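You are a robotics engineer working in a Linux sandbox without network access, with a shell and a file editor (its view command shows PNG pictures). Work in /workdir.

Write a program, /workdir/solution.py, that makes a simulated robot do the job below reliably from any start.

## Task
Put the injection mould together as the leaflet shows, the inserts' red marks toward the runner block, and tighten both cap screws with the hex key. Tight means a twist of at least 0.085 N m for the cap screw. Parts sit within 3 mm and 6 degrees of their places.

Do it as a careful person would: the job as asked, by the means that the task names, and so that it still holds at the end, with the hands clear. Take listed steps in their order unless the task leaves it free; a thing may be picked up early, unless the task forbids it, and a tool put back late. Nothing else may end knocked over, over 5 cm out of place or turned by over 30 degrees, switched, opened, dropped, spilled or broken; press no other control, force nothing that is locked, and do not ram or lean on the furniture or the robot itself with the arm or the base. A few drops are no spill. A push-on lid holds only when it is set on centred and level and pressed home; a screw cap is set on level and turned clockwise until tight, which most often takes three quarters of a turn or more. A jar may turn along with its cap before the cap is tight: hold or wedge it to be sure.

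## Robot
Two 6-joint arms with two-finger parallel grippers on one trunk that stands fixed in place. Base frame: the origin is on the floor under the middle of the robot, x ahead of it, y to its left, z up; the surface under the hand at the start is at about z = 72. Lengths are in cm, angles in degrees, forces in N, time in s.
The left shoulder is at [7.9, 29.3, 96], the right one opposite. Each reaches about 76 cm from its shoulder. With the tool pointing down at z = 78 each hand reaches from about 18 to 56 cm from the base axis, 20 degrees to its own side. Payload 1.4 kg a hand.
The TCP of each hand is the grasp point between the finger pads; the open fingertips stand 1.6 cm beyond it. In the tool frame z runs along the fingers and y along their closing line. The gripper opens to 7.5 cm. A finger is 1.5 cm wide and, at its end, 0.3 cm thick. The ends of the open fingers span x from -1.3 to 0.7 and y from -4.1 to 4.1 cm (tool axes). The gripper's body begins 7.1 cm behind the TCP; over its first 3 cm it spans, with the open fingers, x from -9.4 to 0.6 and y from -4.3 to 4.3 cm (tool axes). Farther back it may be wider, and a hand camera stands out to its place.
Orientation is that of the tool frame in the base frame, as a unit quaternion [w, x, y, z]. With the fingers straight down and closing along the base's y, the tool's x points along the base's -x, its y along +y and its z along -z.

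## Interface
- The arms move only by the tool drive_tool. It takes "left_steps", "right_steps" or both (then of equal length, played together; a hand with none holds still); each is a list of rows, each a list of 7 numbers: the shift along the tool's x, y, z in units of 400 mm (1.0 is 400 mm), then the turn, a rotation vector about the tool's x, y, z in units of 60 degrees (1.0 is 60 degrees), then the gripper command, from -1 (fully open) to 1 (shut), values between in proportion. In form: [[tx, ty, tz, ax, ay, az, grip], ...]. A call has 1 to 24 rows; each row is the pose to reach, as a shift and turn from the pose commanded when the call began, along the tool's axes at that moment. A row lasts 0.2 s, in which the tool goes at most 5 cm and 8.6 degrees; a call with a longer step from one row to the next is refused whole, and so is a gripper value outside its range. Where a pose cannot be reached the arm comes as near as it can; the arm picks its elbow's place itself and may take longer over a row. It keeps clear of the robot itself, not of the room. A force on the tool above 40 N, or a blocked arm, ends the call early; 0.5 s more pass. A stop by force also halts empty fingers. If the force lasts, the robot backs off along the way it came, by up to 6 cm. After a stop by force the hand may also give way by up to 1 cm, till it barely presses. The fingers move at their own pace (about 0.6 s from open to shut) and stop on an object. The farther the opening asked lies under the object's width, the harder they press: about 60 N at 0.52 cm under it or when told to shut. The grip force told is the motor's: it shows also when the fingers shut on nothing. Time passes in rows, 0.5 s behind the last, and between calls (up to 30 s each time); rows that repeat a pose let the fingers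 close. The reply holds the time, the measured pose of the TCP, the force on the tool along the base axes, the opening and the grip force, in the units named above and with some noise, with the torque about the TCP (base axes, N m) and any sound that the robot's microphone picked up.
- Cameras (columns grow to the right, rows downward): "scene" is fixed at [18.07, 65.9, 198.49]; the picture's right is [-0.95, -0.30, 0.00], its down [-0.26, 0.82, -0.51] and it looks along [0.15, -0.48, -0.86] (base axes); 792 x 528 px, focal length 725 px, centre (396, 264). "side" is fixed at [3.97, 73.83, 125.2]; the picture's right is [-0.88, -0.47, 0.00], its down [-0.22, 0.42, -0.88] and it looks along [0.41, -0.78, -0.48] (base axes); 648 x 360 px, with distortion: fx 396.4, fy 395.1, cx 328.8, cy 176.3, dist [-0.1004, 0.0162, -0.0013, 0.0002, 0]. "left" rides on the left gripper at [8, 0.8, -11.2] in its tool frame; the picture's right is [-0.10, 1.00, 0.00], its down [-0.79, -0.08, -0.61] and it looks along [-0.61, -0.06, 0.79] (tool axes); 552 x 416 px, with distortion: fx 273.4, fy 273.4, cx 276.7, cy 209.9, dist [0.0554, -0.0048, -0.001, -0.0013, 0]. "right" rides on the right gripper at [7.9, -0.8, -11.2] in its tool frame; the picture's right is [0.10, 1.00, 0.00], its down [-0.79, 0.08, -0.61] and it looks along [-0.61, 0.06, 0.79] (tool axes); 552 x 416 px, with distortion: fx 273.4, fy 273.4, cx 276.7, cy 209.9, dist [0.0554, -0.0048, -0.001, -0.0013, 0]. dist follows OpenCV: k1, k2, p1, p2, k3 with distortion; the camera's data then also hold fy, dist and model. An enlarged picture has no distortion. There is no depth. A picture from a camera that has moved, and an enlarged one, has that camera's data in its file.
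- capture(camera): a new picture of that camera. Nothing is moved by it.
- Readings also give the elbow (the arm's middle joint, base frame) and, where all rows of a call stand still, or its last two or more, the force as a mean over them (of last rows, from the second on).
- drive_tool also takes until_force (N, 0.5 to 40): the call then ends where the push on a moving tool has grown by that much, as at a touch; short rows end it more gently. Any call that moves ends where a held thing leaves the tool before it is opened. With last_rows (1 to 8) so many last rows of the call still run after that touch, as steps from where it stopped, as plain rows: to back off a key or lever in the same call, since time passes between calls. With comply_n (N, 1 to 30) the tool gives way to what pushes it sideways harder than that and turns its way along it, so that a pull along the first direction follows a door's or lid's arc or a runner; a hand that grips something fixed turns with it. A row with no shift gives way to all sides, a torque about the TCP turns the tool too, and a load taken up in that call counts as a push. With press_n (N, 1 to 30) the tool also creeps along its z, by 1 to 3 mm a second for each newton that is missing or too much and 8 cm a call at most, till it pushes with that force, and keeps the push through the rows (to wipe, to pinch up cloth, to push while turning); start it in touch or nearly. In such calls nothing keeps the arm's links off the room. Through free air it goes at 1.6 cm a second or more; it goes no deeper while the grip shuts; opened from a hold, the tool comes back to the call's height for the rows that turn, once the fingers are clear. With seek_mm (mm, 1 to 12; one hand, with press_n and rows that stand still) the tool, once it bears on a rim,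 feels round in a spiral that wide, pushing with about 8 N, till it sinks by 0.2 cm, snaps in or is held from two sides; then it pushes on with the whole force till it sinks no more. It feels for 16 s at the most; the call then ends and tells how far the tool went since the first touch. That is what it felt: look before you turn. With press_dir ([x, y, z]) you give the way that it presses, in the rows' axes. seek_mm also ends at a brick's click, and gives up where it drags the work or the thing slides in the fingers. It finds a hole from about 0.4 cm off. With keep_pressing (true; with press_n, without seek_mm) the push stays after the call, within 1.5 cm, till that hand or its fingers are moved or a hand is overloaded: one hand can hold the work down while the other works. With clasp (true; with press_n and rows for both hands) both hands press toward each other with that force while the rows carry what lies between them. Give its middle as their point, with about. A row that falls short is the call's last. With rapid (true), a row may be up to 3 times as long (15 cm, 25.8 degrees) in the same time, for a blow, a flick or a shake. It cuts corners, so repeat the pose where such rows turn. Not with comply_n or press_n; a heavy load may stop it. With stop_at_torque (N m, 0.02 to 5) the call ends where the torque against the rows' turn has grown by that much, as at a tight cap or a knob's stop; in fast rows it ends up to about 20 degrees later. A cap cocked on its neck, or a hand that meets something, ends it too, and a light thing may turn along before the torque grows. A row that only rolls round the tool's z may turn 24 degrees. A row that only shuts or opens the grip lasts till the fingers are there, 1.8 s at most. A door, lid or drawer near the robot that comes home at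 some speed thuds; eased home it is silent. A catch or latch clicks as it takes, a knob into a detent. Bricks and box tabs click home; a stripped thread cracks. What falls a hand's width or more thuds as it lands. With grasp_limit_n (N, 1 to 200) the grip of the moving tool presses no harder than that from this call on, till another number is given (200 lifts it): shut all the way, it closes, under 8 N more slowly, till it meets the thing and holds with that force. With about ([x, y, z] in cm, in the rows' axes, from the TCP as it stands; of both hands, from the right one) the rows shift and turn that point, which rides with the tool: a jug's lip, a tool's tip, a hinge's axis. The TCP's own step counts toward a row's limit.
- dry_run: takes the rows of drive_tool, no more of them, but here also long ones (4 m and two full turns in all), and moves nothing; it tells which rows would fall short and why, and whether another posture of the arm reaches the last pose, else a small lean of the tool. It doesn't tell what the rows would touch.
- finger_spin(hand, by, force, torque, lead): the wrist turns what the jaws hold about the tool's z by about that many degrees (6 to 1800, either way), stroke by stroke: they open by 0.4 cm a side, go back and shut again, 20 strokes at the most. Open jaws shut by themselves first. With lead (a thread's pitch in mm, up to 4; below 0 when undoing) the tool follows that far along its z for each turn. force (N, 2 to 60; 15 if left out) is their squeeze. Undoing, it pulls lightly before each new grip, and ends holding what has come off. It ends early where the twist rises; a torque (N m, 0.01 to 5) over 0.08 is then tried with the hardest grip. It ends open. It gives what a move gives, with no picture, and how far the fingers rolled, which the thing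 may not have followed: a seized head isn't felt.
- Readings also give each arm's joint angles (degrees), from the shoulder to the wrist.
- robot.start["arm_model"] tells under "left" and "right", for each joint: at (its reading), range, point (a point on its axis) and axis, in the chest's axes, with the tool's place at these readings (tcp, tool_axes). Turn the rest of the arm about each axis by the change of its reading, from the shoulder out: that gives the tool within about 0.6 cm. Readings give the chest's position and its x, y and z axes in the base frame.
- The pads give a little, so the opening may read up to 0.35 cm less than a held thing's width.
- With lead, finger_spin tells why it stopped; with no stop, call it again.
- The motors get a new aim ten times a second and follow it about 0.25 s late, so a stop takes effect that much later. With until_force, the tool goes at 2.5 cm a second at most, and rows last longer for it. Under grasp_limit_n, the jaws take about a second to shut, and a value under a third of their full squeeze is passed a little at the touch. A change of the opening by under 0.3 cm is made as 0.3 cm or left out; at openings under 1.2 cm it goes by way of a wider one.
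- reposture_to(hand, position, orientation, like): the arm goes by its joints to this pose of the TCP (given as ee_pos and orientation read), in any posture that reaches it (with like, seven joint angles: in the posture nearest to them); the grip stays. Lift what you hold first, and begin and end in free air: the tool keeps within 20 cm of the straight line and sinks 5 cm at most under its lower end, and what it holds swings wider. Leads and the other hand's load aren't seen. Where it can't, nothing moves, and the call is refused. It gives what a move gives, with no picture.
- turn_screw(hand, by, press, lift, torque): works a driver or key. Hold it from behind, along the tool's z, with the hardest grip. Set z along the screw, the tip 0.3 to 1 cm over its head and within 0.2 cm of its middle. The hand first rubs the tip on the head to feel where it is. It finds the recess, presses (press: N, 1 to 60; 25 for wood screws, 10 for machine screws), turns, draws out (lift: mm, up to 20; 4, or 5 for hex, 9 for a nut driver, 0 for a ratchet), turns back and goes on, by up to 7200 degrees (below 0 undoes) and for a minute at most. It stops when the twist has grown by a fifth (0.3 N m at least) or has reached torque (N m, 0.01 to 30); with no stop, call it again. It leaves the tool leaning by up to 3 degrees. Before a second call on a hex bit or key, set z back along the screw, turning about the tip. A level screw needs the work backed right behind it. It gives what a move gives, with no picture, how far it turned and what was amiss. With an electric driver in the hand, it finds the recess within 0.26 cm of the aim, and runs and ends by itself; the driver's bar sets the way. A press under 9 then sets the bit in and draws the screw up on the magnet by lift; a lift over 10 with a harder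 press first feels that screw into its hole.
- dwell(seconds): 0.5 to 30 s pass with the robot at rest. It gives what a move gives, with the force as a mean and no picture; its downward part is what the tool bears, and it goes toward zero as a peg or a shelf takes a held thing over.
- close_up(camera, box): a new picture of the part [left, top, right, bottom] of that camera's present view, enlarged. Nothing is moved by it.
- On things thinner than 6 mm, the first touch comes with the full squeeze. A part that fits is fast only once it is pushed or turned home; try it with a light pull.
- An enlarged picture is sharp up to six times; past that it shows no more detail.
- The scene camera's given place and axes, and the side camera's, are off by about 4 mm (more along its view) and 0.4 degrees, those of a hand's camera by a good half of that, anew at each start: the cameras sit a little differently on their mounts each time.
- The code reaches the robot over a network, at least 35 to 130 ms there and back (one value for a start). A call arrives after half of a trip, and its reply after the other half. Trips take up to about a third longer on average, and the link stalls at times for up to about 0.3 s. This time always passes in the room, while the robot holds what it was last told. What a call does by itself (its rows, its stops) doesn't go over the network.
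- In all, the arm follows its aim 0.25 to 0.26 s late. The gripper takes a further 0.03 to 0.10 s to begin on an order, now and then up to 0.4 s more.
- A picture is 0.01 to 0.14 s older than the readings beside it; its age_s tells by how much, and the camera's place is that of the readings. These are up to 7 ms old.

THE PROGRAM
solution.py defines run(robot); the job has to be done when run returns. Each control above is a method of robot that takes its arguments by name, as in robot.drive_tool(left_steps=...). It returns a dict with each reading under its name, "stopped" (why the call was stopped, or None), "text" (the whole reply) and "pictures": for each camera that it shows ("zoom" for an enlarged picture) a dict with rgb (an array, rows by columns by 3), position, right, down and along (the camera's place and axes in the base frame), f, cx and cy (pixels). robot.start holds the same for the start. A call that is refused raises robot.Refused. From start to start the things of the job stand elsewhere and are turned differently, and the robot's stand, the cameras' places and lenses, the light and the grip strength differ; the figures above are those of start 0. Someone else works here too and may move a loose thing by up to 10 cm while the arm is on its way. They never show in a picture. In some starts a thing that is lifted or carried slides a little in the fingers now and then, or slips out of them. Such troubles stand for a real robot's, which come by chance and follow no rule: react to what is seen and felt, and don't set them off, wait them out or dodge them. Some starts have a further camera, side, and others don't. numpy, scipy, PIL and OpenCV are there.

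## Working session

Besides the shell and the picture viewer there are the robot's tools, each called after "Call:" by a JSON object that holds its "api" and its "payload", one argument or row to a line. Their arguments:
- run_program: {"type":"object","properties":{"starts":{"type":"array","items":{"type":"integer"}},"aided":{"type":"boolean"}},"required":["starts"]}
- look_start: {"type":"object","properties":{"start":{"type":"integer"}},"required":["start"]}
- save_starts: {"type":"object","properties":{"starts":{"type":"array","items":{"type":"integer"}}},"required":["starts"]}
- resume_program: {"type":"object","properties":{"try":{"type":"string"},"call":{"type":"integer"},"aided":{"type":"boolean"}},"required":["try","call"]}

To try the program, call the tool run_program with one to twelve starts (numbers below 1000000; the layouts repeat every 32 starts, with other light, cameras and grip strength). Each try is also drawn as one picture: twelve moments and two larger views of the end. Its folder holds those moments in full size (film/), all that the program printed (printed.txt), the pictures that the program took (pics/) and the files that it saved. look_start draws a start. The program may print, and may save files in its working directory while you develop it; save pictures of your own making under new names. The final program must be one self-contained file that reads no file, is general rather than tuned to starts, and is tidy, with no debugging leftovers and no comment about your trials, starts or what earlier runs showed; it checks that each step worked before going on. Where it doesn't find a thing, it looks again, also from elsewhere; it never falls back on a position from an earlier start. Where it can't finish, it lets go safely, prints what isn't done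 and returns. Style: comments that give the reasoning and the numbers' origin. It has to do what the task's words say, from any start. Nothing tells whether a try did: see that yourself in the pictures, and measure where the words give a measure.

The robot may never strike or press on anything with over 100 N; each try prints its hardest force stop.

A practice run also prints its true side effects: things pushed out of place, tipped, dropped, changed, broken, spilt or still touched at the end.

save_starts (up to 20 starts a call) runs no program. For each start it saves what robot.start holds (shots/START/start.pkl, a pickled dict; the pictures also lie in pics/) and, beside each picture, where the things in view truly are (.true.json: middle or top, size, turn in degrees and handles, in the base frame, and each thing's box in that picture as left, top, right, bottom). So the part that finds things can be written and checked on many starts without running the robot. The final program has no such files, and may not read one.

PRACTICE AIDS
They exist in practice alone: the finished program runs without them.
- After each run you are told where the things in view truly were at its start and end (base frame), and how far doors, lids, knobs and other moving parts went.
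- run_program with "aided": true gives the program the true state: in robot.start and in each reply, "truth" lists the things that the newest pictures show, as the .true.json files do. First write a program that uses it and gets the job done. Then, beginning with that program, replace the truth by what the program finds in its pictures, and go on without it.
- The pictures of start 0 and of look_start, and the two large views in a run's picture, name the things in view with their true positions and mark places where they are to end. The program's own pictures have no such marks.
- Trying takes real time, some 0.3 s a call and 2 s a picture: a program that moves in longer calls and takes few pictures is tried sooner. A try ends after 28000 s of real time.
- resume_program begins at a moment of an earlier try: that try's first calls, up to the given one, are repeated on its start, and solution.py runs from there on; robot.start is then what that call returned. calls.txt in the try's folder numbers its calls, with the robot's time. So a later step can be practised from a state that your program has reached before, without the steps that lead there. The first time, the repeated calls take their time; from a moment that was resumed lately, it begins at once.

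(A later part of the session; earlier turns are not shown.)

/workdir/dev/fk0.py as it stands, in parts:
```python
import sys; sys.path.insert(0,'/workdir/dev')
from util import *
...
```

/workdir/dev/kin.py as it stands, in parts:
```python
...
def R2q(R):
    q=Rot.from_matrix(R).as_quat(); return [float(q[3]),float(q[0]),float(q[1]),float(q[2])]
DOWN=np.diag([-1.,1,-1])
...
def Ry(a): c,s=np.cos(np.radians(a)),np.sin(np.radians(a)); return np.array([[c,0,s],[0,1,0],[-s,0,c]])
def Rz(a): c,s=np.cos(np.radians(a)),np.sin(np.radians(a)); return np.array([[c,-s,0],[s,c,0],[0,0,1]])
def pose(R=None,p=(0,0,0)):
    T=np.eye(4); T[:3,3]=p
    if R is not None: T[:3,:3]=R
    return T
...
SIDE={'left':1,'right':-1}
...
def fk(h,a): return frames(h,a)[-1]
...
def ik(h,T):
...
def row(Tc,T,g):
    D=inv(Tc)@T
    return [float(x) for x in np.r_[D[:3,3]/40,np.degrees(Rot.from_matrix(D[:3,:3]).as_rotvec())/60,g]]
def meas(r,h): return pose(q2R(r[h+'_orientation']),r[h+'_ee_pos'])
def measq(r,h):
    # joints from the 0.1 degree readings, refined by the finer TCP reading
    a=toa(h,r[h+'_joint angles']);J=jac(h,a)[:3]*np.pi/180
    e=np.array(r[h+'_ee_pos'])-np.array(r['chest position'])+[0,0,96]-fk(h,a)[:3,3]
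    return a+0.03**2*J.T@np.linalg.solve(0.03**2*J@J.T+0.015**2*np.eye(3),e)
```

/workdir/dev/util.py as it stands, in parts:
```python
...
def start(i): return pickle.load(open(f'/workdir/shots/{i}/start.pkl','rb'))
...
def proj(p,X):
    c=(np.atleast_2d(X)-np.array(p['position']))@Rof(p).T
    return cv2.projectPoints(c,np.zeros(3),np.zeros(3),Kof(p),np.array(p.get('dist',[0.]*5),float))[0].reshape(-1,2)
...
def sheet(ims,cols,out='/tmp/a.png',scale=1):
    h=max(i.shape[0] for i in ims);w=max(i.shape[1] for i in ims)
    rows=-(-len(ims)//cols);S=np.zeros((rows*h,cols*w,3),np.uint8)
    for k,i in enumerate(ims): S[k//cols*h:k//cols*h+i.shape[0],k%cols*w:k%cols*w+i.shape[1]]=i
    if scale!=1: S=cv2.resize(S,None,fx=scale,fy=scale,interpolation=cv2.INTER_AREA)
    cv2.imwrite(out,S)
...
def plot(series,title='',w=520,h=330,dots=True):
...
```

View /tmp/a.png

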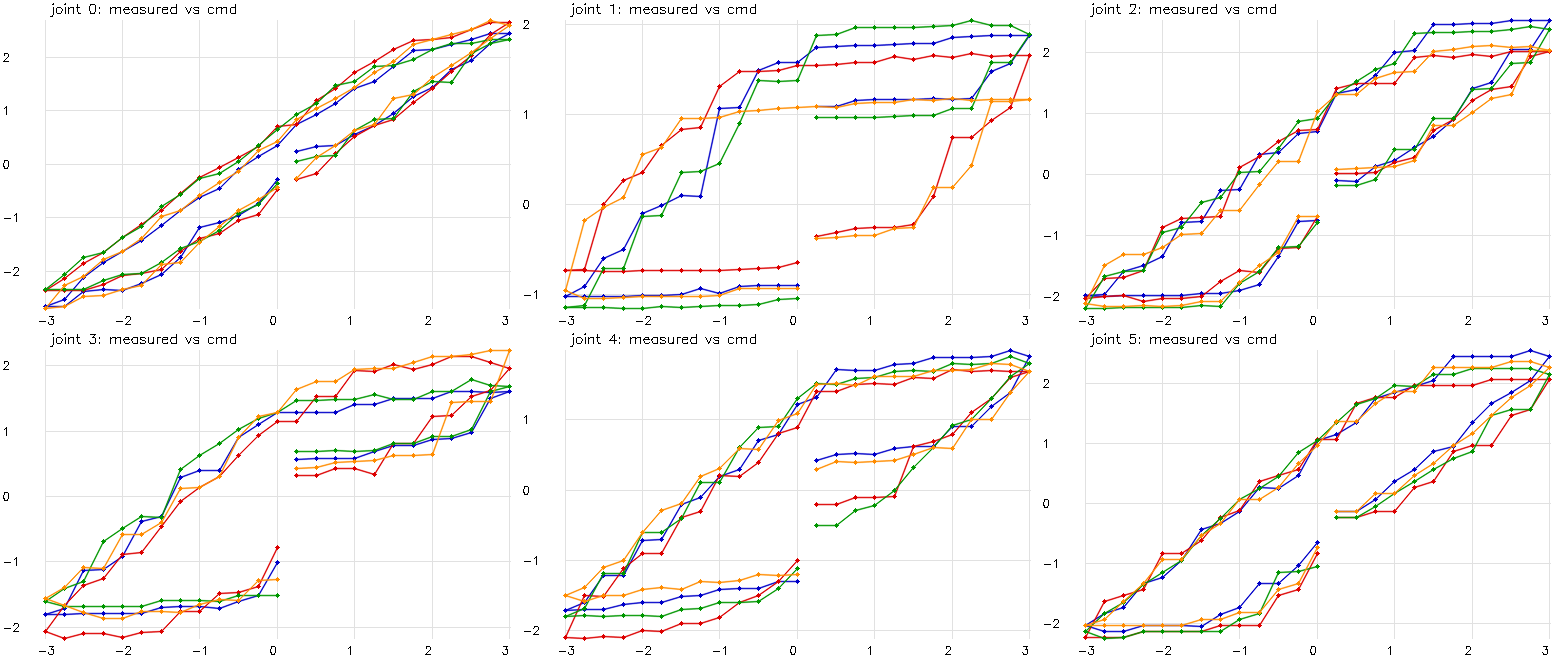

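```bash
cd /workdir && cat > solution.py <<'EOF'
import sys; sys.path.insert(0,'/workdir/dev')
from kin import *
import pickle
np.set_printoptions(precision=2,suppress=True,linewidth=150)
B=np.array([0.5,1.6,1.0,1.4,1.2,1.0])
def run(robot):
    H=('left','right');log=[]
    rng=np.random.default_rng(0)
    T={'left':pose(DOWN,(30,15,86)),'right':pose(DOWN,(44,-20,84))}
    for h in H:
        r=robot.reposture_to(hand=h,position=T[h][:3,3].tolist(),orientation=R2q(DOWN))
    r=robot.dwell(seconds=2)
    q0={h:ik(h,T[h]) for h in H}
    def play(tag,path,**kw):
        k={}
        for h in H:
            k[h+'_steps']=[row(T[h],fk(h,q),-1) for q in path[h]];T[h]=fk(h,path[h][-1])
        r=robot.drive_tool(**k,**kw);log.append((tag,path,r))
        if r['stopped']: print(r['text'])
        return r
    s=np.array([1,1,-1,1,1,1.])
    mode=int(round(robot.start['right_ee_pos'][0]*100))%2
    print('mode',mode)
    if mode==1:
      for N in (1,3,8):
        for rep in range(10):
            w=rng.normal(0,0.5,6)
            r=play(('A',N),{h:[q0[h]+w]+[q0[h]-s*(B+1.5)]*2+[q0[h]-s*(B+1.5)+s*(2*B+1.5)*(i+1)/N for i in range(N)] for h in H})
      for N in (6,10,16):
        for rep in range(10):
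            w=rng.normal(0,0.5,6)
            r=play(('C',N),{h:[q0[h]+w+(-1)**i*s*B*(2.2-1.6*i/(N-1)) for i in range(N)]+[q0[h]+w] for h in H})
      for N in (4,8,11):
        for rep in range(10):
            w=rng.normal(0,0.5,6)
            r=play(('D',N),{h:[q0[h]+w+(-1)**(i//2)*s*B*(1.8-1.0*(i//2)/(N-1)) for i in range(2*N)]+[q0[h]+w] for h in H})
    else:
      for n in (1,2):
        for rep in range(60):
            q={h:measq(r,h) for h in H}
            sg={h:np.where(rng.random(6)<0.5+0.3*np.clip(q0[h]-q[h],-1,1),1,-1) for h in H}
            a={h:sg[h]*(B*0.7+rng.random(6)*(1.8 if n==1 else 1.3)) for h in H}
            r=play(('B',n,q,a),{h:[q[h]+a[h]]*n+[q[h]] for h in H})
    pickle.dump(log,open('log.pkl','wb'))
EOF
python3 -c "
import sys; sys.path.insert(0,'dev')
from util import *
print([(i,int(round(start(i)['right_ee_pos'][0]*100))%2) for i in (7,20,23,6,10,14,17)])"
```

```text
[(7, 1), (20, 0), (23, 0), (6, 0), (10, 1), (14, 0), (17, 0)]
```

Call:
{"api": "run_program", "payload": {
  "starts": [7,20]
}}

```text
start 7: the program crashed; ended at 5 s after 4 calls; force stops 0; side effects: none; picture: runs/007_start7/film.png
truly, at the start (base frame, cm): guide pillar middle [54.0, 34.5, 76.0], turned -90.0 degrees; guide pillar middle [54.0, 30.0, 76.0], turned -90.0 degrees; guide pillar middle [54.0, 25.5, 76.0], turned -90.0 degrees; guide pillar middle [54.0, 21.0, 76.0], turned -90.0 degrees; brass sprue pin middle [46.5, 20.6, 74.9], turned -90.0 degrees; runner block middle [34.8, 13.8, 74.0], turned 134.0 degrees; cavity insert middle [43.7, 12.5, 74.0], turned -160.0 degrees; cavity insert middle [53.7, 6.3, 74.0], turned 168.0 degrees; core pin middle [61.2, 33.2, 74.1], turned 39.0 degrees; core pin middle [32.1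, 26.2, 74.1], turned 14.0 degrees; core pin middle [48.0, 42.2, 73.3], turned 55.0 degrees; core pin middle [55.8, 41.5, 73.3], turned 19.0 degrees; mould plate middle [55.0, -42.1, 73.5], turned -107.0 degrees; sprue bush middle [37.0, -35.0, 75.4], turned -90.0 degrees; locating ring middle [32.4, -36.5, 73.3], turned -158.0 degrees; cap screw middle [49.4, -23.0, 73.2], turned -90.0 degrees
truly, at the end (base frame, cm): guide pillar middle [54.0, 34.5, 76.0], turned -90.0 degrees; guide pillar middle [54.0, 30.0, 76.0], turned -90.0 degrees; guide pillar middle [54.0, 25.5, 76.0], turned -90.0 degrees; guide pillar middle [54.0, 21.0, 76.0], turned -90.0 degrees; brass sprue pin middle [46.5, 20.6, 74.9], turned -90.0 degrees; runner block middle [34.8, 13.8, 74.0], turned 134.0 degrees; cavity insert middle [43.7, 12.5, 74.0], turned -160.0 degrees; cavity insert middle [53.7, 6.3, 74.0], turned 168.0 degrees; core pin middle [61.2, 33.2, 74.1], turned 39.0 degrees; core pin middle [32.1, 26.2, 74.1], turned 14.0 degrees; core pin middle [48.0, 42.2, 73.3], turned 55.0 degrees; core pin middle [55.8, 41.5, 73.3], turned 19.0 degrees; mould plate middle [55.0, -42.1, 73.5], turned -107.0 degrees; sprue bush middle [37.0, -35.0, 75.4], turned -90.0 degrees; locating ring middle [32.4, -36.5, 73.3], turned -158.0 degrees; cap screw middle [49.4, -23.0, 73.2], turned -90.0 degrees
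mode 1
Traceback (most recent call last):
  File "solution.py", line 28, in run
    r=play(('A',N),{h:[q0[h]+w]+[q0[h]-s*(B+1.5)]*2+[q0[h]-s*(B+1.5)+s*(2*B+1.5)*(i+1)/N for i in range(N)] for h in H})
  File "solution.py", line 18, in play
    r=robot.drive_tool(**k,**kw);log.append((tag,path,r))
Refused: row 4 steps farther than a row can; nothing moved

start 20: the program ran to its end; ended at 138 s after 123 calls; force stops 0; side effects: none; picture: runs/007_start20/film.png
truly, at the start (base frame, cm): guide pillar middle [54.0, 34.5, 76.0], turned -90.0 degrees; guide pillar middle [54.0, 30.0, 76.0], turned -90.0 degrees; guide pillar middle [54.0, 25.5, 76.0], turned -90.0 degrees; guide pillar middle [54.0, 21.0, 76.0], turned -90.0 degrees; brass sprue pin middle [46.5, 20.6, 74.9], turned -90.0 degrees; runner block middle [32.9, 11.7, 74.0], turned 83.0 degrees; cavity insert middle [36.6, 24.9, 74.0], turned 128.0 degrees; cavity insert middle [47.4, 11.1, 74.0], turned -162.0 degrees; core pin middle [27.5, 15.5, 73.3], turned 38.0 degrees; core pin middle [61.3, 28.3, 74.1], turned 159.0 degrees; core pin middle [42.4, 9.5, 74.1], turned 34.0 degrees; core pin middle [59.9, 32.7, 74.1], turned 58.0 degrees; mould plate middle [58.2, -35.1, 73.5], turned -89.0 degrees; sprue bush middle [37.0, -35.0, 75.4], turned -90.0 degrees; locating ring middle [43.0, -25.7, 73.3], turned 137.0 degrees; cap screw middle [37.7, -21.6, 73.2], turned 115.0 degrees
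truly, at the end (base frame, cm): guide pillar middle [54.0, 34.5, 76.0], turned -90.0 degrees; guide pillar middle [54.0, 30.0, 76.0], turned -90.0 degrees; guide pillar middle [54.0, 25.5, 76.0], turned -90.0 degrees; guide pillar middle [54.0, 21.0, 76.0], turned -90.0 degrees; brass sprue pin middle [46.5, 20.6, 74.9], turned -90.0 degrees; runner block middle [32.9, 11.7, 74.0], turned 83.0 degrees; cavity insert middle [36.6, 24.9, 74.0], turned 128.0 degrees; cavity insert middle [47.4, 11.1, 74.0], turned -162.0 degrees; core pin middle [27.5, 15.5, 73.3], turned 38.0 degrees; core pin middle [61.3, 28.3, 74.1], turned 159.0 degrees; core pin middle [42.4, 9.5, 74.1], turned 34.0 degrees; core pin middle [59.9, 32.7, 74.1], turned 58.0 degrees; mould plate middle [58.2, -35.1, 73.5], turned -89.0 degrees; sprue bush middle [37.0, -35.0, 75.4], turned -90.0 degrees; locating ring middle [43.0, -25.7, 73.3], turned 137.0 degrees; cap screw middle [37.7, -21.6, 73.2], turned 115.0 degrees
mode 0
```

```bash
cd /workdir; python3 -c "
import sys; sys.path.insert(0,'dev')
from kin import *; from util import *
np.set_printoptions(precision=2,suppress=True,linewidth=150)
log=pickle.load(open('runs/007_start7/log.pkl','rb'))
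for tag in sorted(set(l[0] for l in log)):
    for h in SIDE:
        E=np.array([measq(r,h)-p[h][-1] for t,p,r in log if t==tag]);P=np.array([r[h+'_ee_pos']-fk(h,p[h][-1])[:3,3] for t,p,r in log if t==tag])*10
        print(tag,h,E.mean(0),E.std(0),P.mean(0),P.std(0))
log=pickle.load(open('runs/007_start20/log.pkl','rb'))
ims=[]
for j in range(6):
    S=[]
    for n in (1,2):
        e=np.array([(t[3][h][j],measq(r,h)[j]-t[2][h][j]) for t,p,r in log for h in SIDE if t[1]==n]);S.append((e[:,0],e[:,1],0))
    ims.append(plot(S,f'joint {j}: moved vs pulse'))
sheet(ims,3)
"
```

```text
Traceback (most recent call last):
  File "<string>", line 5, in <module>
    log=pickle.load(open('runs/007_start7/log.pkl','rb'))
                    ~~~~^^^^^^^^^^^^^^^^^^^^^^^^^^^^^^^^
FileNotFoundError: [Errno 2] No such file or directory: 'runs/007_start7/log.pkl'
```

View /tmp/a.png

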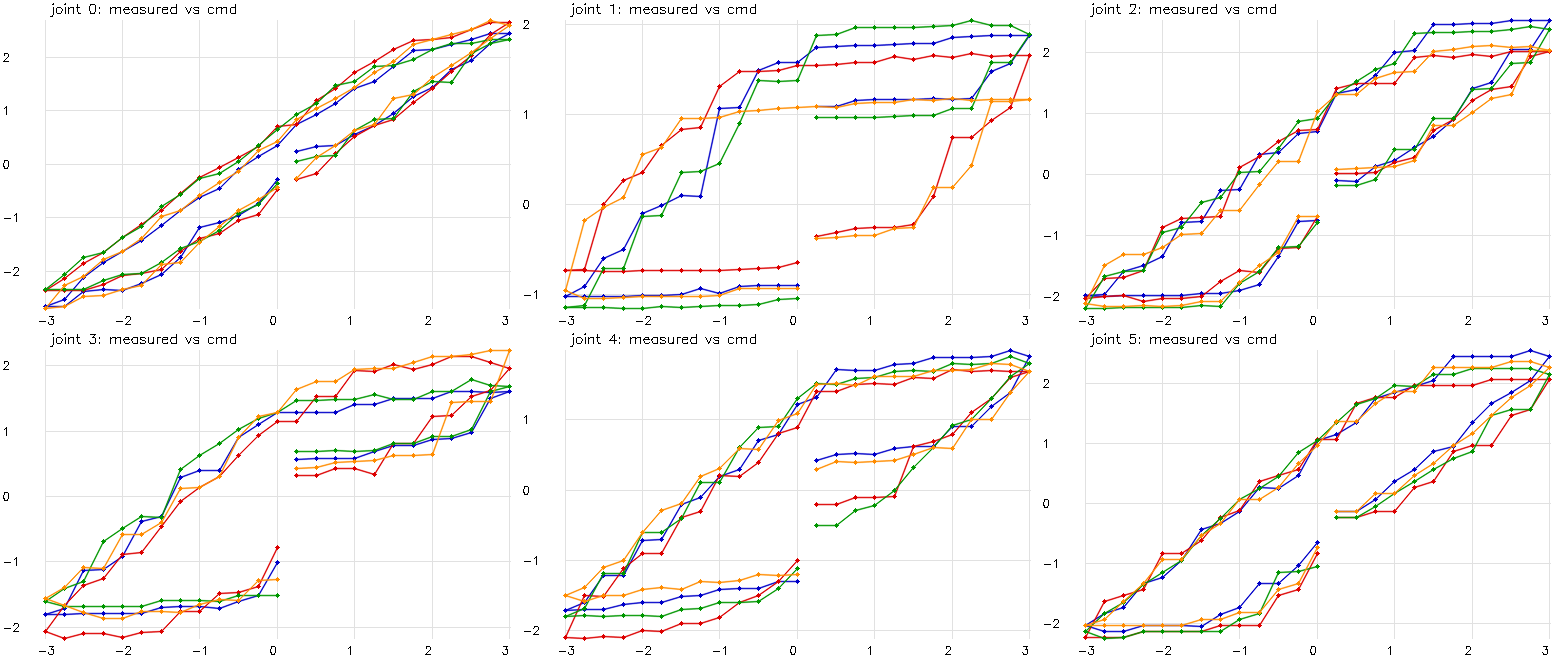

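```bash
cd /workdir && python3 - <<'EOF'
s=open('solution.py').read()
s=s.replace("r=robot.drive_tool(**k,**kw);log.append((tag,path,r))","""
        try: r=robot.drive_tool(**k,**kw)
        except robot.Refused: r=robot.drive_tool(**k,rapid=True);print('rapid',tag)
        log.append((tag,path,r))""").replace("for N in (1,3,8)","for N in (2,4,10)")
open('solution.py','w').write(s)
EOF
```

```text
(no output)
```

Call:
{"api": "run_program", "payload": {
  "starts": [7]
}}

```text
start 7: the program ran to its end; ended at 292 s after 153 calls; force stops 0; side effects: none; picture: runs/008_start7/film.png
truly, at the start (base frame, cm): guide pillar middle [54.0, 34.5, 76.0], turned -90.0 degrees; guide pillar middle [54.0, 30.0, 76.0], turned -90.0 degrees; guide pillar middle [54.0, 25.5, 76.0], turned -90.0 degrees; guide pillar middle [54.0, 21.0, 76.0], turned -90.0 degrees; brass sprue pin middle [46.5, 20.6, 74.9], turned -90.0 degrees; runner block middle [34.8, 13.8, 74.0], turned 134.0 degrees; cavity insert middle [43.7, 12.5, 74.0], turned -160.0 degrees; cavity insert middle [53.7, 6.3, 74.0], turned 168.0 degrees; core pin middle [61.2, 33.2, 74.1], turned 39.0 degrees; core pin middle [32.1, 26.2, 74.1], turned 14.0 degrees; core pin middle [48.0, 42.2, 73.3], turned 55.0 degrees; core pin middle [55.8, 41.5, 73.3], turned 19.0 degrees; mould plate middle [55.0, -42.1, 73.5], turned -107.0 degrees; sprue bush middle [37.0, -35.0, 75.4], turned -90.0 degrees; locating ring middle [32.4, -36.5, 73.3], turned -158.0 degrees; cap screw middle [49.4, -23.0, 73.2], turned -90.0 degrees
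truly, at the end (base frame, cm): guide pillar middle [54.0, 34.5, 76.0], turned -90.0 degrees; guide pillar middle [54.0, 30.0, 76.0], turned -90.0 degrees; guide pillar middle [54.0, 25.5, 76.0], turned -90.0 degrees; guide pillar middle [54.0, 21.0, 76.0], turned -90.0 degrees; brass sprue pin middle [46.5, 20.6, 74.9], turned -90.0 degrees; runner block middle [34.8, 13.8, 74.0], turned 134.0 degrees; cavity insert middle [43.7, 12.5, 74.0], turned -160.0 degrees; cavity insert middle [53.7, 6.3, 74.0], turned 168.0 degrees; core pin middle [61.2, 33.2, 74.1], turned 39.0 degrees; core pin middle [32.1, 26.2, 74.1], turned 14.0 degrees; core pin middle [48.0, 42.2, 73.3], turned 55.0 degrees; core pin middle [55.8, 41.5, 73.3], turned 19.0 degrees; mould plate middle [55.0, -42.1, 73.5], turned -107.0 degrees; sprue bush middle [37.0, -35.0, 75.4], turned -90.0 degrees; locating ring middle [32.4, -36.5, 73.3], turned -158.0 degrees; cap screw middle [49.4, -23.0, 73.2], turned -90.0 degrees
mode 1
rapid ('C', 6)
rapid ('C', 6)
rapid ('C', 6)
rapid ('C', 6)
rapid ('C', 6)
rapid ('C', 6)
rapid ('C', 6)
rapid ('C', 6)
rapid ('C', 6)
rapid ('C', 6)
rapid ('C', 10)
rapid ('C', 10)
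rapid ('C', 10)
rapid ('C', 10)
rapid ('C', 10)
rapid ('C', 10)
rapid ('C', 10)
rapid ('C', 10)
rapid ('C', 10)
rapid ('C', 10)
rapid ('C', 16)
rapid ('C', 16)
rapid ('C', 16)
rapid ('C', 16)
rapid ('C', 16)
rapid ('C', 16)
rapid ('C', 16)
rapid ('C', 16)
rapid ('C', 16)
rapid ('C', 16)
rapid ('D', 4)
rapid ('D', 4)
rapid ('D', 4)
rapid ('D', 4)
rapid ('D', 4)
rapid ('D', 4)
rapid ('D', 4)
rapid ('D', 4)
rapid ('D', 4)
rapid ('D', 4)
rapid ('D', 8)
rapid ('D', 8)
rapid ('D', 8)
rapid ('D', 8)
rapid ('D', 8)
rapid ('D', 8)
rapid ('D', 8)
rapid ('D', 8)
rapid ('D', 8)
rapid ('D', 8)
rapid ('D', 11)
rapid ('D', 11)
rapid ('D', 11)
rapid ('D', 11)
rapid ('D', 11)
rapid ('D', 11)
rapid ('D', 11)
rapid ('D', 11)
rapid ('D', 11)
rapid ('D', 11)
```

```bash
cd /workdir; python3 -c "
import sys; sys.path.insert(0,'dev')
from kin import *; from util import *
np.set_printoptions(precision=2,suppress=True,linewidth=150)
log=pickle.load(open('runs/008_start7/log.pkl','rb'))
for tag in sorted(set(l[0] for l in log)):
    for h in SIDE:
        E=np.array([measq(r,h)-p[h][-1] for t,p,r in log if t==tag]);P=np.array([r[h+'_ee_pos']-fk(h,p[h][-1])[:3,3] for t,p,r in log if t==tag])*10
        print(tag,h,E.mean(0),E.std(0),P.mean(0),P.std(0))
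log=pickle.load(open('runs/007_start20/log.pkl','rb'))
ims=[]
for j in range(6):
    S=[]
    for n in (1,2):
        e=np.array([(t[3][h][j],measq(r,h)[j]-t[2][h][j]) for t,p,r in log for h in SIDE if t[1]==n]);S.append((e[:,0],e[:,1],0))
    ims.append(plot(S,f'joint {j}: moved vs pulse'))
sheet(ims,3)
"
```

```text
('A', 2) left [-0.3  -1.23  1.26 -1.44 -1.22 -0.9 ] [0.1  0.09 0.12 0.16 0.13 0.14] [-2.05 -3.97  0.96] [0.34 0.44 0.45]
('A', 2) right [-0.29 -1.54  1.05 -1.01 -1.1  -1.06] [0.1  0.15 0.22 0.14 0.12 0.13] [ 2.93 -3.87  5.38] [0.66 0.49 0.36]
('A', 4) left [-0.35 -1.21  1.25 -1.43 -1.31 -0.89] [0.06 0.08 0.11 0.1  0.08 0.09] [-2.28 -4.39  0.95] [0.26 0.39 0.24]
('A', 4) right [-0.41 -1.5   1.08 -1.04 -1.07 -1.07] [0.07 0.16 0.27 0.14 0.08 0.09] [ 2.98 -4.6   4.94] [0.68 0.5  0.46]
('A', 10) left [-0.36 -1.16  1.1  -1.24 -1.22 -0.85] [0.07 0.13 0.16 0.15 0.08 0.08] [-2.14 -4.25  1.25] [0.38 0.32 0.31]
('A', 10) right [-0.54 -1.58  1.25 -1.02 -0.96 -0.98] [0.06 0.12 0.17 0.16 0.08 0.1 ] [ 2.3  -5.37  4.94] [0.39 0.37 0.42]
('C', 6) left [ 0.01  0.58 -0.01  0.25  0.26  0.13] [0.08 0.11 0.1  0.29 0.21 0.14] [-1.36  1.53 -2.62] [1.29 1.01 0.7 ]
('C', 6) right [ 0.1   0.73 -0.07  0.24  0.25  0.17] [0.14 0.46 0.22 0.18 0.17 0.29] [-2.45  0.66 -4.29] [1.78 1.09 2.92]
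('C', 10) left [0.   0.4  0.1  0.19 0.15 0.05] [0.07 0.15 0.16 0.26 0.26 0.1 ] [-1.62  1.32 -2.13] [0.91 1.19 0.87]
('C', 10) right [0.06 0.55 0.05 0.11 0.1  0.09] [0.18 0.46 0.24 0.14 0.17 0.12] [-2.02  0.09 -3.65] [1.24 1.34 2.91]
('C', 16) left [ 0.04  0.35  0.11  0.13  0.17 -0.01] [0.08 0.07 0.09 0.24 0.15 0.06] [-1.29  1.41 -1.91] [0.79 0.6  0.57]
('C', 16) right [-0.02  0.62  0.04  0.    0.09  0.07] [0.15 0.28 0.08 0.11 0.07 0.12] [-1.53 -0.38 -4.15] [0.65 1.11 1.75]
('D', 4) left [-0.01  0.34  0.2   0.03 -0.01 -0.11] [0.05 0.1  0.11 0.12 0.06 0.08] [-1.78  0.91 -2.19] [0.26 0.31 0.25]
('D', 4) right [ 0.02  0.11  0.28 -0.02  0.03 -0.06] [0.04 0.09 0.26 0.13 0.05 0.06] [-1.69 -0.19 -1.68] [1.   0.33 0.99]
('D', 8) left [ 0.07  0.15  0.28 -0.02 -0.01 -0.13] [0.08 0.11 0.11 0.09 0.04 0.09] [-1.47  1.19 -1.58] [0.2  0.41 0.42]
('D', 8) right [-0.04  0.31  0.21 -0.05  0.03 -0.07] [0.05 0.14 0.16 0.14 0.07 0.07] [-1.58 -0.59 -2.79] [0.35 0.37 0.96]
('D', 11) left [ 0.14  0.13  0.16  0.07  0.   -0.05] [0.05 0.09 0.1  0.08 0.06 0.06] [-0.91  1.2  -1.02] [0.35 0.36 0.37]
('D', 11) right [ 0.05  0.32  0.24  0.02  0.07 -0.07] [0.05 0.11 0.13 0.13 0.04 0.07] [-2.19  0.02 -2.86] [0.76 0.3  0.91]
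```

View /tmp/a.png

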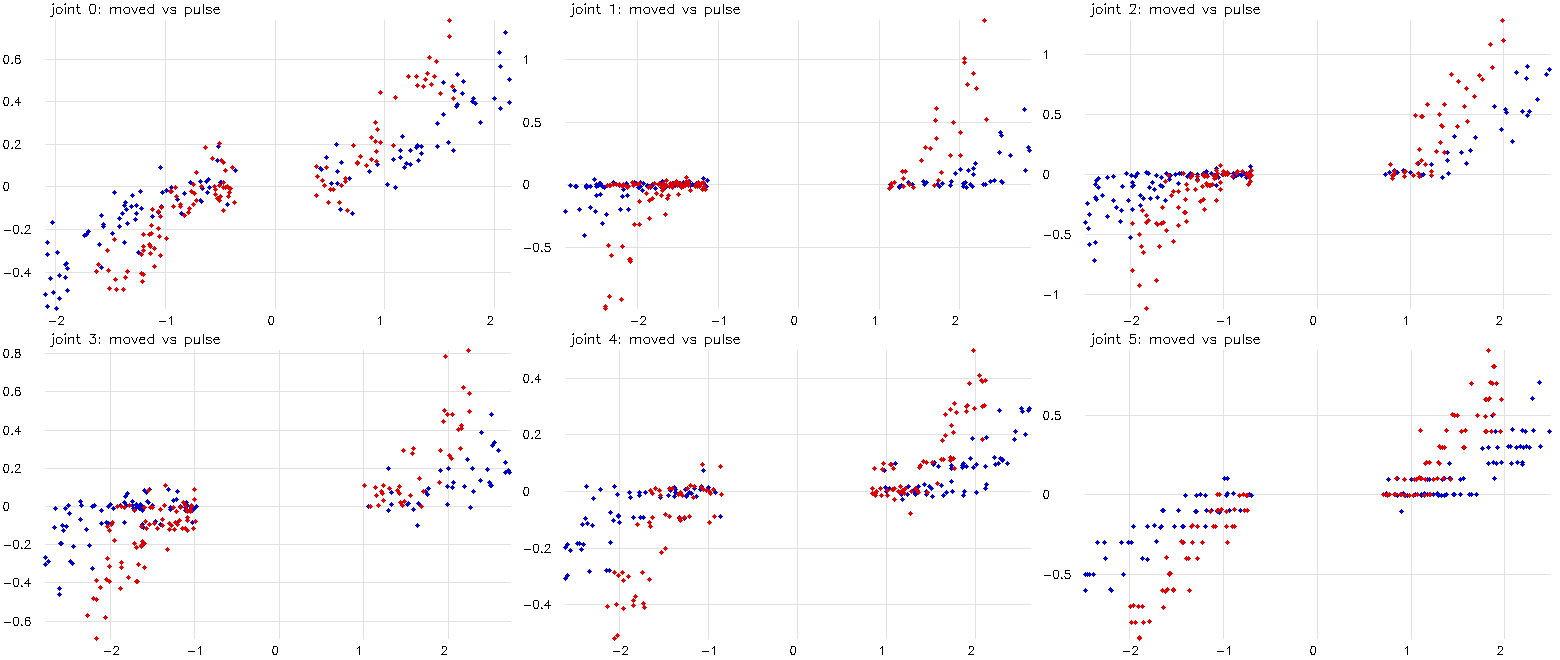

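```bash
cd /workdir && cat > dev/exp.py <<'EOF'
from kin import *
import pickle
LO=np.array([-148,-88,2,-88,-88,-118.]);HI=np.array([148,118,175,88,88,118.])
def ok(q,m=3): return q is not None and np.all(q>LO+m) and np.all(q<HI-m)
CAM={h:pose(np.array([[-0.1*s,0.995,0],[-0.79,-0.08*s,-0.61],[-0.61,-0.06*s,0.79]]).T,(7.95,0.8*s,-11.2)) for h,s in SIDE.items()}
class X:
    def __init__(s,robot):
        s.R=robot;s.r=robot.start;s.T={};s.g={h:-1 for h in SIDE};s.log=[]
        for h in SIDE:
            s.T[h]=meas(s.r,h)
            s.r=robot.reposture_to(hand=h,position=s.T[h][:3,3].tolist(),orientation=R2q(s.T[h][:3,:3]))
    def play(s,h,Ts,**kw):
        for i in range(0,len(Ts),24):
            c=Ts[i:i+24];s.r=s.R.drive_tool(**{h+'_steps':[row(s.T[h],T,s.g[h]) for T in c]},**kw);s.T[h]=c[-1]
            if s.r['stopped']:
                print('STOP',s.r['stopped']);s.T[h]=meas(s.r,h);return False
        return True
    def go(s,h,T,hold=1):
        q1=ik(h,T)
        if not ok(q1): print('unreachable',h,T[:3,3],q1);return False
        q0=ik(h,s.T[h]);n=1
        while True:
            Ts=[fk(h,q0+(q1-q0)*i/n) for i in range(n+1)]
            if all(np.linalg.norm(a[:3,3]-b[:3,3])<4 and Rot.from_matrix(a[:3,:3].T@b[:3,:3]).magnitude()<np.radians(8) for a,b in zip(Ts,Ts[1:])):break
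            n+=1
        return s.play(h,Ts[1:]+[Ts[-1]]*hold)
    def pic(s,tag,cam,box=None):
        r=s.R.capture(camera=cam) if box is None else s.R.close_up(camera=cam,box=[int(b) for b in box])
        p=list(r['pictures'].values())[0];s.log.append((tag,cam,p,s.r));return p
    def save(s): pickle.dump(s.log,open('log.pkl','wb'))
def view(h,target,dist,tilt,yaw):
    """tool pose whose camera looks at target from dist, the aim 12 degrees off the optical axis, clear of the fingers"""
    R=Rz(yaw)@Ry(tilt)@DOWN
    d=R@np.array([-np.sin(np.radians(22)),-0.04*SIDE[h],np.cos(np.radians(22))])
    return pose(R,np.array(target)-dist*d-R@CAM[h][:3,3])
EOF
cat > solution.py <<'EOF'
import sys; sys.path.insert(0,'/workdir/dev')
from exp import *
from util import proj
np.set_printoptions(precision=2,suppress=True,linewidth=150)
def run(robot):
    tr=robot.start['truth'];get=lambda n:[np.array(t['centre']) for t in tr if t['name']==n]
    O=get('brass sprue pin')[0]*[1,1,0]-[2,25.1,0]
    x=X(robot)
    def zoomon(tag,cam,P,k,p0):
        u,v=proj(p0,P)[0];H,W=p0['rgb'].shape[:2];w,h=W/k/2,H/k/2
        u=np.clip(u,w,W-w);v=np.clip(v,h,H-h)
        return x.pic(tag,cam,[u-w,v-h,u+w,v+h])
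    def look(h,name,P,dist,tilt,yaw,k):
        T=view(h,P,dist,tilt,yaw)
        if not ok(ik(h,T)): print('no',name,dist,tilt,yaw);return
        x.go(h,pose(None,(0,0,4))@x.T[h],0)
        if not x.go(h,T,3): return
        p=x.pic(name,h);zoomon(name+'z',h,P,k,p)
    x.go('left',pose(Rz(-20)@DOWN,(24,32,90)))
    for tilt,yaw in((0,0),(20,0),(-20,0),(0,60),(0,-50),(-10,100)):
        look('right','bolster',O+[0,0,75.6],24,tilt,yaw,1.6)
    for tilt,yaw in((0,0),(-20,0),(-20,-70),(-25,80)):
        look('right','key',O+[-1,-28,74.5],21,tilt,yaw,3)
    for tilt,yaw in((0,0),(-25,0),(-10,70)):
        look('right','bush',get('sprue bush')[0],21,tilt,yaw,5)
        look('right','plate',get('mould plate')[0],23,tilt,yaw,1.6)
    look('right','ring',get('locating ring')[0],21,-10,0,4)
    look('right','screw',get('cap screw')[0],21,-10,0,5)
    look('right','screw',get('cap screw')[0],21,-10,60,5)
    sc=robot.start['pictures']['scene'];P=np.array([38,-22,92.]);d=sc['position']-P;d/=np.linalg.norm(d)
    x.go('right',pose(DOWN,P))
    z=np.array([0,0,-1.]);z-=d*(z@d);z/=np.linalg.norm(z)
    for nm,R in(('hy',np.c_[np.cross(d,z),d,z]),('hy2',np.c_[np.cross(-d,z),-d,z]),('hx',np.c_[-d,np.cross(z,-d),z])):
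        if x.go('right',pose(R,P),3):
            for g in((-1,1) if nm!='hy2' else (-1,)):
                x.g['right']=g;x.play('right',[x.T['right']]*5)
                zoomon(nm,'scene',P-10*R[:,2],2.2,sc);zoomon(nm+'z','scene',P-2*R[:,2],6,sc)
            x.g['right']=-1
    x.go('right',pose(DOWN,P))
    for g in (1,0.8,0.3,-0.5,-1):
        x.g['right']=g;x.play('right',[x.T['right']]*5);x.pic('fing%g'%g,'right');x.pic('fingz%g'%g,'right',[207,130,345,234])
    x.go('right',pose(DOWN,(28,-35,92)))
    x.go('left',pose(Rz(-40)@DOWN,(28,20,88)))
    for n,k in(('cavity insert',4),('runner block',4),('core pin',6),('brass sprue pin',4),('guide pillar',3)):
        P=sorted(get(n),key=lambda p:p[0])[0]
        for tilt,yaw in((10,-30),(-20,-60)): look('left',n,P,21,tilt,yaw,k)
    x.save()
EOF
```

```text
(no output)
```

Call:
{"api": "run_program", "payload": {
  "starts": [10,20],
  "aided": true
}}

```text
start 10: the program ran to its end; ended at 133 s after 135 calls; force stops 0; side effects: none; picture: runs/009_start10/film.png
truly, at the start (base frame, cm): guide pillar middle [54.0, 29.5, 76.0], turned -90.0 degrees; guide pillar middle [54.0, 25.0, 76.0], turned -90.0 degrees; guide pillar middle [54.0, 20.5, 76.0], turned -90.0 degrees; guide pillar middle [54.0, 16.0, 76.0], turned -90.0 degrees; brass sprue pin middle [46.5, 15.6, 74.9], turned -90.0 degrees; runner block middle [43.6, 8.6, 74.0], turned -94.0 degrees; cavity insert middle [30.1, 15.4, 74.0], turned 55.0 degrees; cavity insert middle [59.0, 8.3, 74.0], turned 44.0 degrees; core pin middle [31.5, 35.0, 73.3], turned 129.0 degrees; core pin middle [37.2, 17.5, 74.1], turned 23.0 degrees; core pin middle [38.4, 13.7, 74.1], turned 18.0 degrees; core pin middle [51.9, 35.5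, 73.3], turned -141.0 degrees; mould plate middle [54.5, -47.8, 73.5], turned -2.0 degrees; sprue bush middle [37.0, -40.0, 75.4], turned -90.0 degrees; locating ring middle [36.8, -25.9, 73.3], turned -113.0 degrees; cap screw middle [36.9, -13.2, 73.2], turned 92.0 degrees
truly, at the end (base frame, cm): guide pillar middle [54.0, 29.5, 76.0], turned -90.0 degrees; guide pillar middle [54.0, 25.0, 76.0], turned -90.0 degrees; guide pillar middle [54.0, 20.5, 76.0], turned -90.0 degrees; guide pillar middle [54.0, 16.0, 76.0], turned -90.0 degrees; brass sprue pin middle [46.5, 15.6, 74.9], turned -90.0 degrees; runner block middle [43.6, 8.6, 74.0], turned -94.0 degrees; cavity insert middle [30.1, 15.4, 74.0], turned 55.0 degrees; cavity insert middle [59.0, 8.3, 74.0], turned 44.0 degrees; core pin middle [37.2, 17.5, 74.1], turned 23.0 degrees; core pin middle [38.4, 13.7, 74.1], turned 18.0 degrees; core pin middle [51.9, 35.5, 73.3], turned -141.0 degrees; mould plate middle [54.5, -47.8, 73.5], turned -2.0 degrees; sprue bush middle [37.0, -40.0, 75.4], turned -90.0 degrees; locating ring middle [36.8, -25.9, 73.3], turned -113.0 degrees; cap screw middle [36.9, -13.2, 73.2], turned 92.0 degrees; cap screw middle [54.0, -40.7, 73.2], turned -54.0 degrees
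unreachable right [ 30.06 -14.45 105.53] [ 28.28  13.58  71.9   93.78   0.91 -27.49]
no bolster 24 20 0
no plate 23 0 0
unreachable right [ 53.79 -50.11  87.36] None
no runner block 21 10 -30
no brass sprue pin 21 10 -30
no guide pillar 21 10 -30

start 20: the program ran to its end; ended at 133 s after 132 calls; force stops 0; side effects: none; picture: runs/009_start20/film.png
truly, at the start (base frame, cm): guide pillar middle [54.0, 34.5, 76.0], turned -90.0 degrees; guide pillar middle [54.0, 30.0, 76.0], turned -90.0 degrees; guide pillar middle [54.0, 25.5, 76.0], turned -90.0 degrees; guide pillar middle [54.0, 21.0, 76.0], turned -90.0 degrees; brass sprue pin middle [46.5, 20.6, 74.9], turned -90.0 degrees; runner block middle [32.9, 11.7, 74.0], turned 83.0 degrees; cavity insert middle [36.6, 24.9, 74.0], turned 128.0 degrees; cavity insert middle [47.4, 11.1, 74.0], turned -162.0 degrees; core pin middle [27.5, 15.5, 73.3], turned 38.0 degrees; core pin middle [61.3, 28.3, 74.1], turned 159.0 degrees; core pin middle [42.4, 9.5, 74.1], turned 34.0 degrees; core pin middle [59.9, 32.7, 74.1], turned 58.0 degrees; mould plate middle [58.2, -35.1, 73.5], turned -89.0 degrees; sprue bush middle [37.0, -35.0, 75.4], turned -90.0 degrees; locating ring middle [43.0, -25.7, 73.3], turned 137.0 degrees; cap screw middle [37.7, -21.6, 73.2], turned 115.0 degrees
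truly, at the end (base frame, cm): guide pillar middle [54.0, 34.5, 76.0], turned -90.0 degrees; guide pillar middle [54.0, 30.0, 76.0], turned -90.0 degrees; guide pillar middle [54.0, 25.5, 76.0], turned -90.0 degrees; guide pillar middle [54.0, 21.0, 76.0], turned -90.0 degrees; brass sprue pin middle [46.5, 20.6, 74.9], turned -90.0 degrees; runner block middle [32.9, 11.7, 74.0], turned 83.0 degrees; cavity insert middle [36.6, 24.9, 74.0], turned 128.0 degrees; cavity insert middle [47.4, 11.1, 74.0], turned -162.0 degrees; core pin middle [27.5, 15.5, 73.3], turned 38.0 degrees; core pin middle [61.3, 28.3, 74.1], turned 159.0 degrees; core pin middle [42.4, 9.5, 74.1], turned 34.0 degrees; core pin middle [59.9, 32.7, 74.1], turned 58.0 degrees; mould plate middle [58.2, -35.1, 73.5], turned -89.0 degrees; sprue bush middle [37.0, -35.0, 75.4], turned -90.0 degrees; locating ring middle [43.0, -25.7, 73.3], turned 137.0 degrees; cap screw middle [37.7, -21.6, 73.2], turned 115.0 degrees
unreachable right [ 25.34  -9.31 105.35] [ 40.53  11.08  75.49  92.56   1.21 -39.62]
no bolster 24 20 0
unreachable right [43.46 -4.66 90.65] [ 31.19  56.66  37.58  85.76  -0.   -31.19]
unreachable right [44.12 -5.48 90.65] [35.09 58.63 33.85 87.53  0.   24.91]
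no plate 23 0 0
unreachable right [ 57.49 -37.41  87.36] None
unreachable right [ 38. -22.  92.] [  26.64  -14.77  146.73   15.71  -36.11 -132.96]
unreachable left [47.83 19.88 87.03] [-15.94  66.96  28.58  94.16   2.42 -13.85]
no guide pillar 21 10 -30
```

```bash
cd /workdir; python3 -c "
import sys; sys.path.insert(0,'dev')
from kin import *; from util import *
log=pickle.load(open('runs/009_start20/log.pkl','rb'))
print([(i,l[0]) for i,l in enumerate(log)])
sheet([l[2]['rgb'][:,:,::-1] for l in log if l[0] in('keyz','bushz','ringz','screwz','cavity insertz','runner blockz')][:12],4,scale=0.8)
"
```

```text
[(0, 'bolster'), (1, 'bolsterz'), (2, 'bolster'), (3, 'bolsterz'), (4, 'bolster'), (5, 'bolsterz'), (6, 'bolster'), (7, 'bolsterz'), (8, 'bolster'), (9, 'bolsterz'), (10, 'key'), (11, 'keyz'), (12, 'key'), (13, 'keyz'), (14, 'key'), (15, 'keyz'), (16, 'key'), (17, 'keyz'), (18, 'bush'), (19, 'bushz'), (20, 'bush'), (21, 'bushz'), (22, 'plate'), (23, 'platez'), (24, 'bush'), (25, 'bushz'), (26, 'plate'), (27, 'platez'), (28, 'ring'), (29, 'ringz'), (30, 'screw'), (31, 'screwz'), (32, 'screw'), (33, 'screwz'), (34, 'hy2'), (35, 'hy2z'), (36, 'hx'), (37, 'hxz'), (38, 'hx'), (39, 'hxz'), (40, 'fing1'), (41, 'fingz1'), (42, 'fing0.8'), (43, 'fingz0.8'), (44, 'fing0.3'), (45, 'fingz0.3'), (46, 'fing-0.5'), (47, 'fingz-0.5'), (48, 'fing-1'), (49, 'fingz-1'), (50, 'cavity insert'), (51, 'cavity insertz'), (52, 'cavity insert'), (53, 'cavity insertz'), (54, 'runner block'), (55, 'runner blockz'), (56, 'runner block'), (57, 'runner blockz'), (58, 'core pin'), (59, 'core pinz'), (60, 'core pin'), (61, 'core pinz'), (62, 'brass sprue pin'), (63, 'brass sprue pinz'), (64, 'brass sprue pin'), (65, 'brass sprue pinz'), (66, 'guide pillar'), (67, 'guide pillarz')]
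```

View /tmp/a.png

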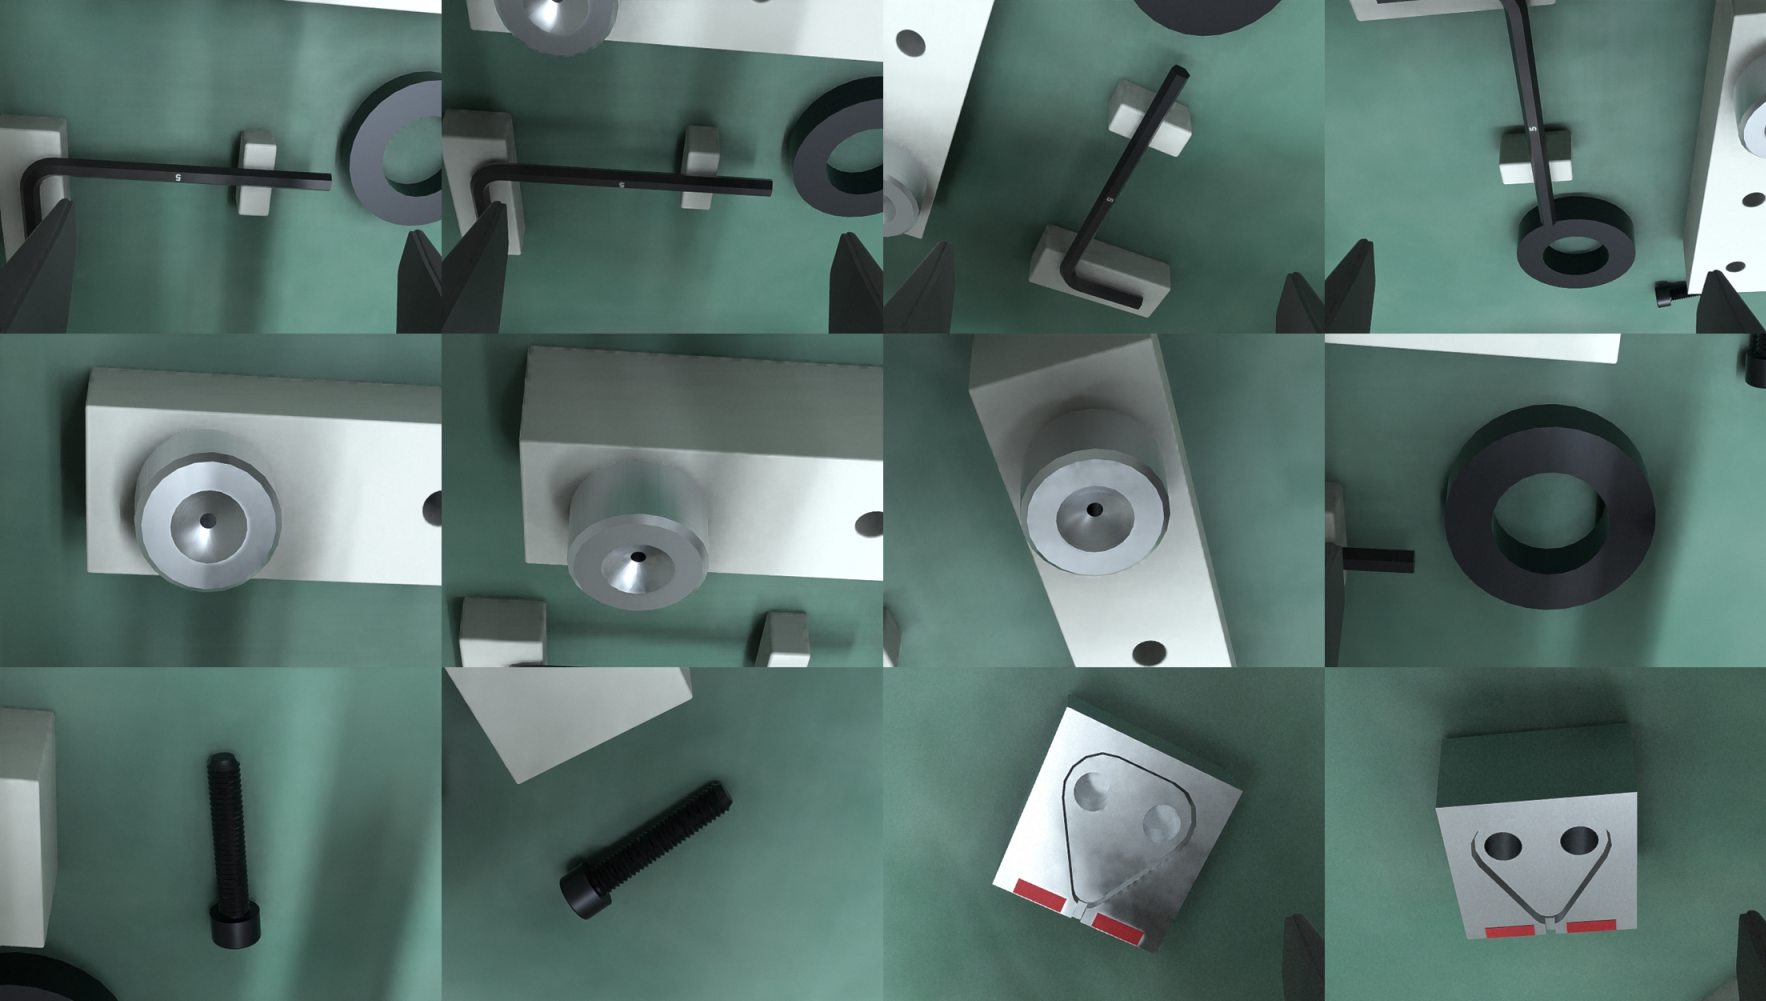

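```bash
cd /workdir; python3 -c "
import sys; sys.path.insert(0,'dev')
from kin import *; from util import *
ims=[]
for s,names in((10,('hy','hyz')),(20,('hy2','hy2z')),(20,('hx','hxz'))):
  log=pickle.load(open(f'runs/009_start{s}/log.pkl','rb'))
  for n in names:
    l=[l for l in log if l[0]==n]
    if not l: continue
    l=l[0];im=cv2.convertScaleAbs((255*(l[2]['rgb'][:,:,::-1]/255.)**0.6).astype(np.uint8));T=meas(l[3],'right');st=1 if n.endswith('z') else 5
    for a in range(-15,16,st):
        for b in range(-30,4,st):
            P=np.array([a,0,b,1.]) if 'y' in n else np.array([0,a,b,1.])
            u=proj(l[2],(T@P)[:3])[0].astype(int);cv2.circle(im,tuple(u),3 if a==b==0 else 1,(0,0,255) if a%5==0 and b%5==0 else(255,255,0),-1)
            if a%5==0 and b%5==0: cv2.putText(im,f'{a},{b}',tuple(u+3),0,0.35,(0,255,255))
    ims.append(im)
sheet(ims,2)
"
```

```text
(no output)
```

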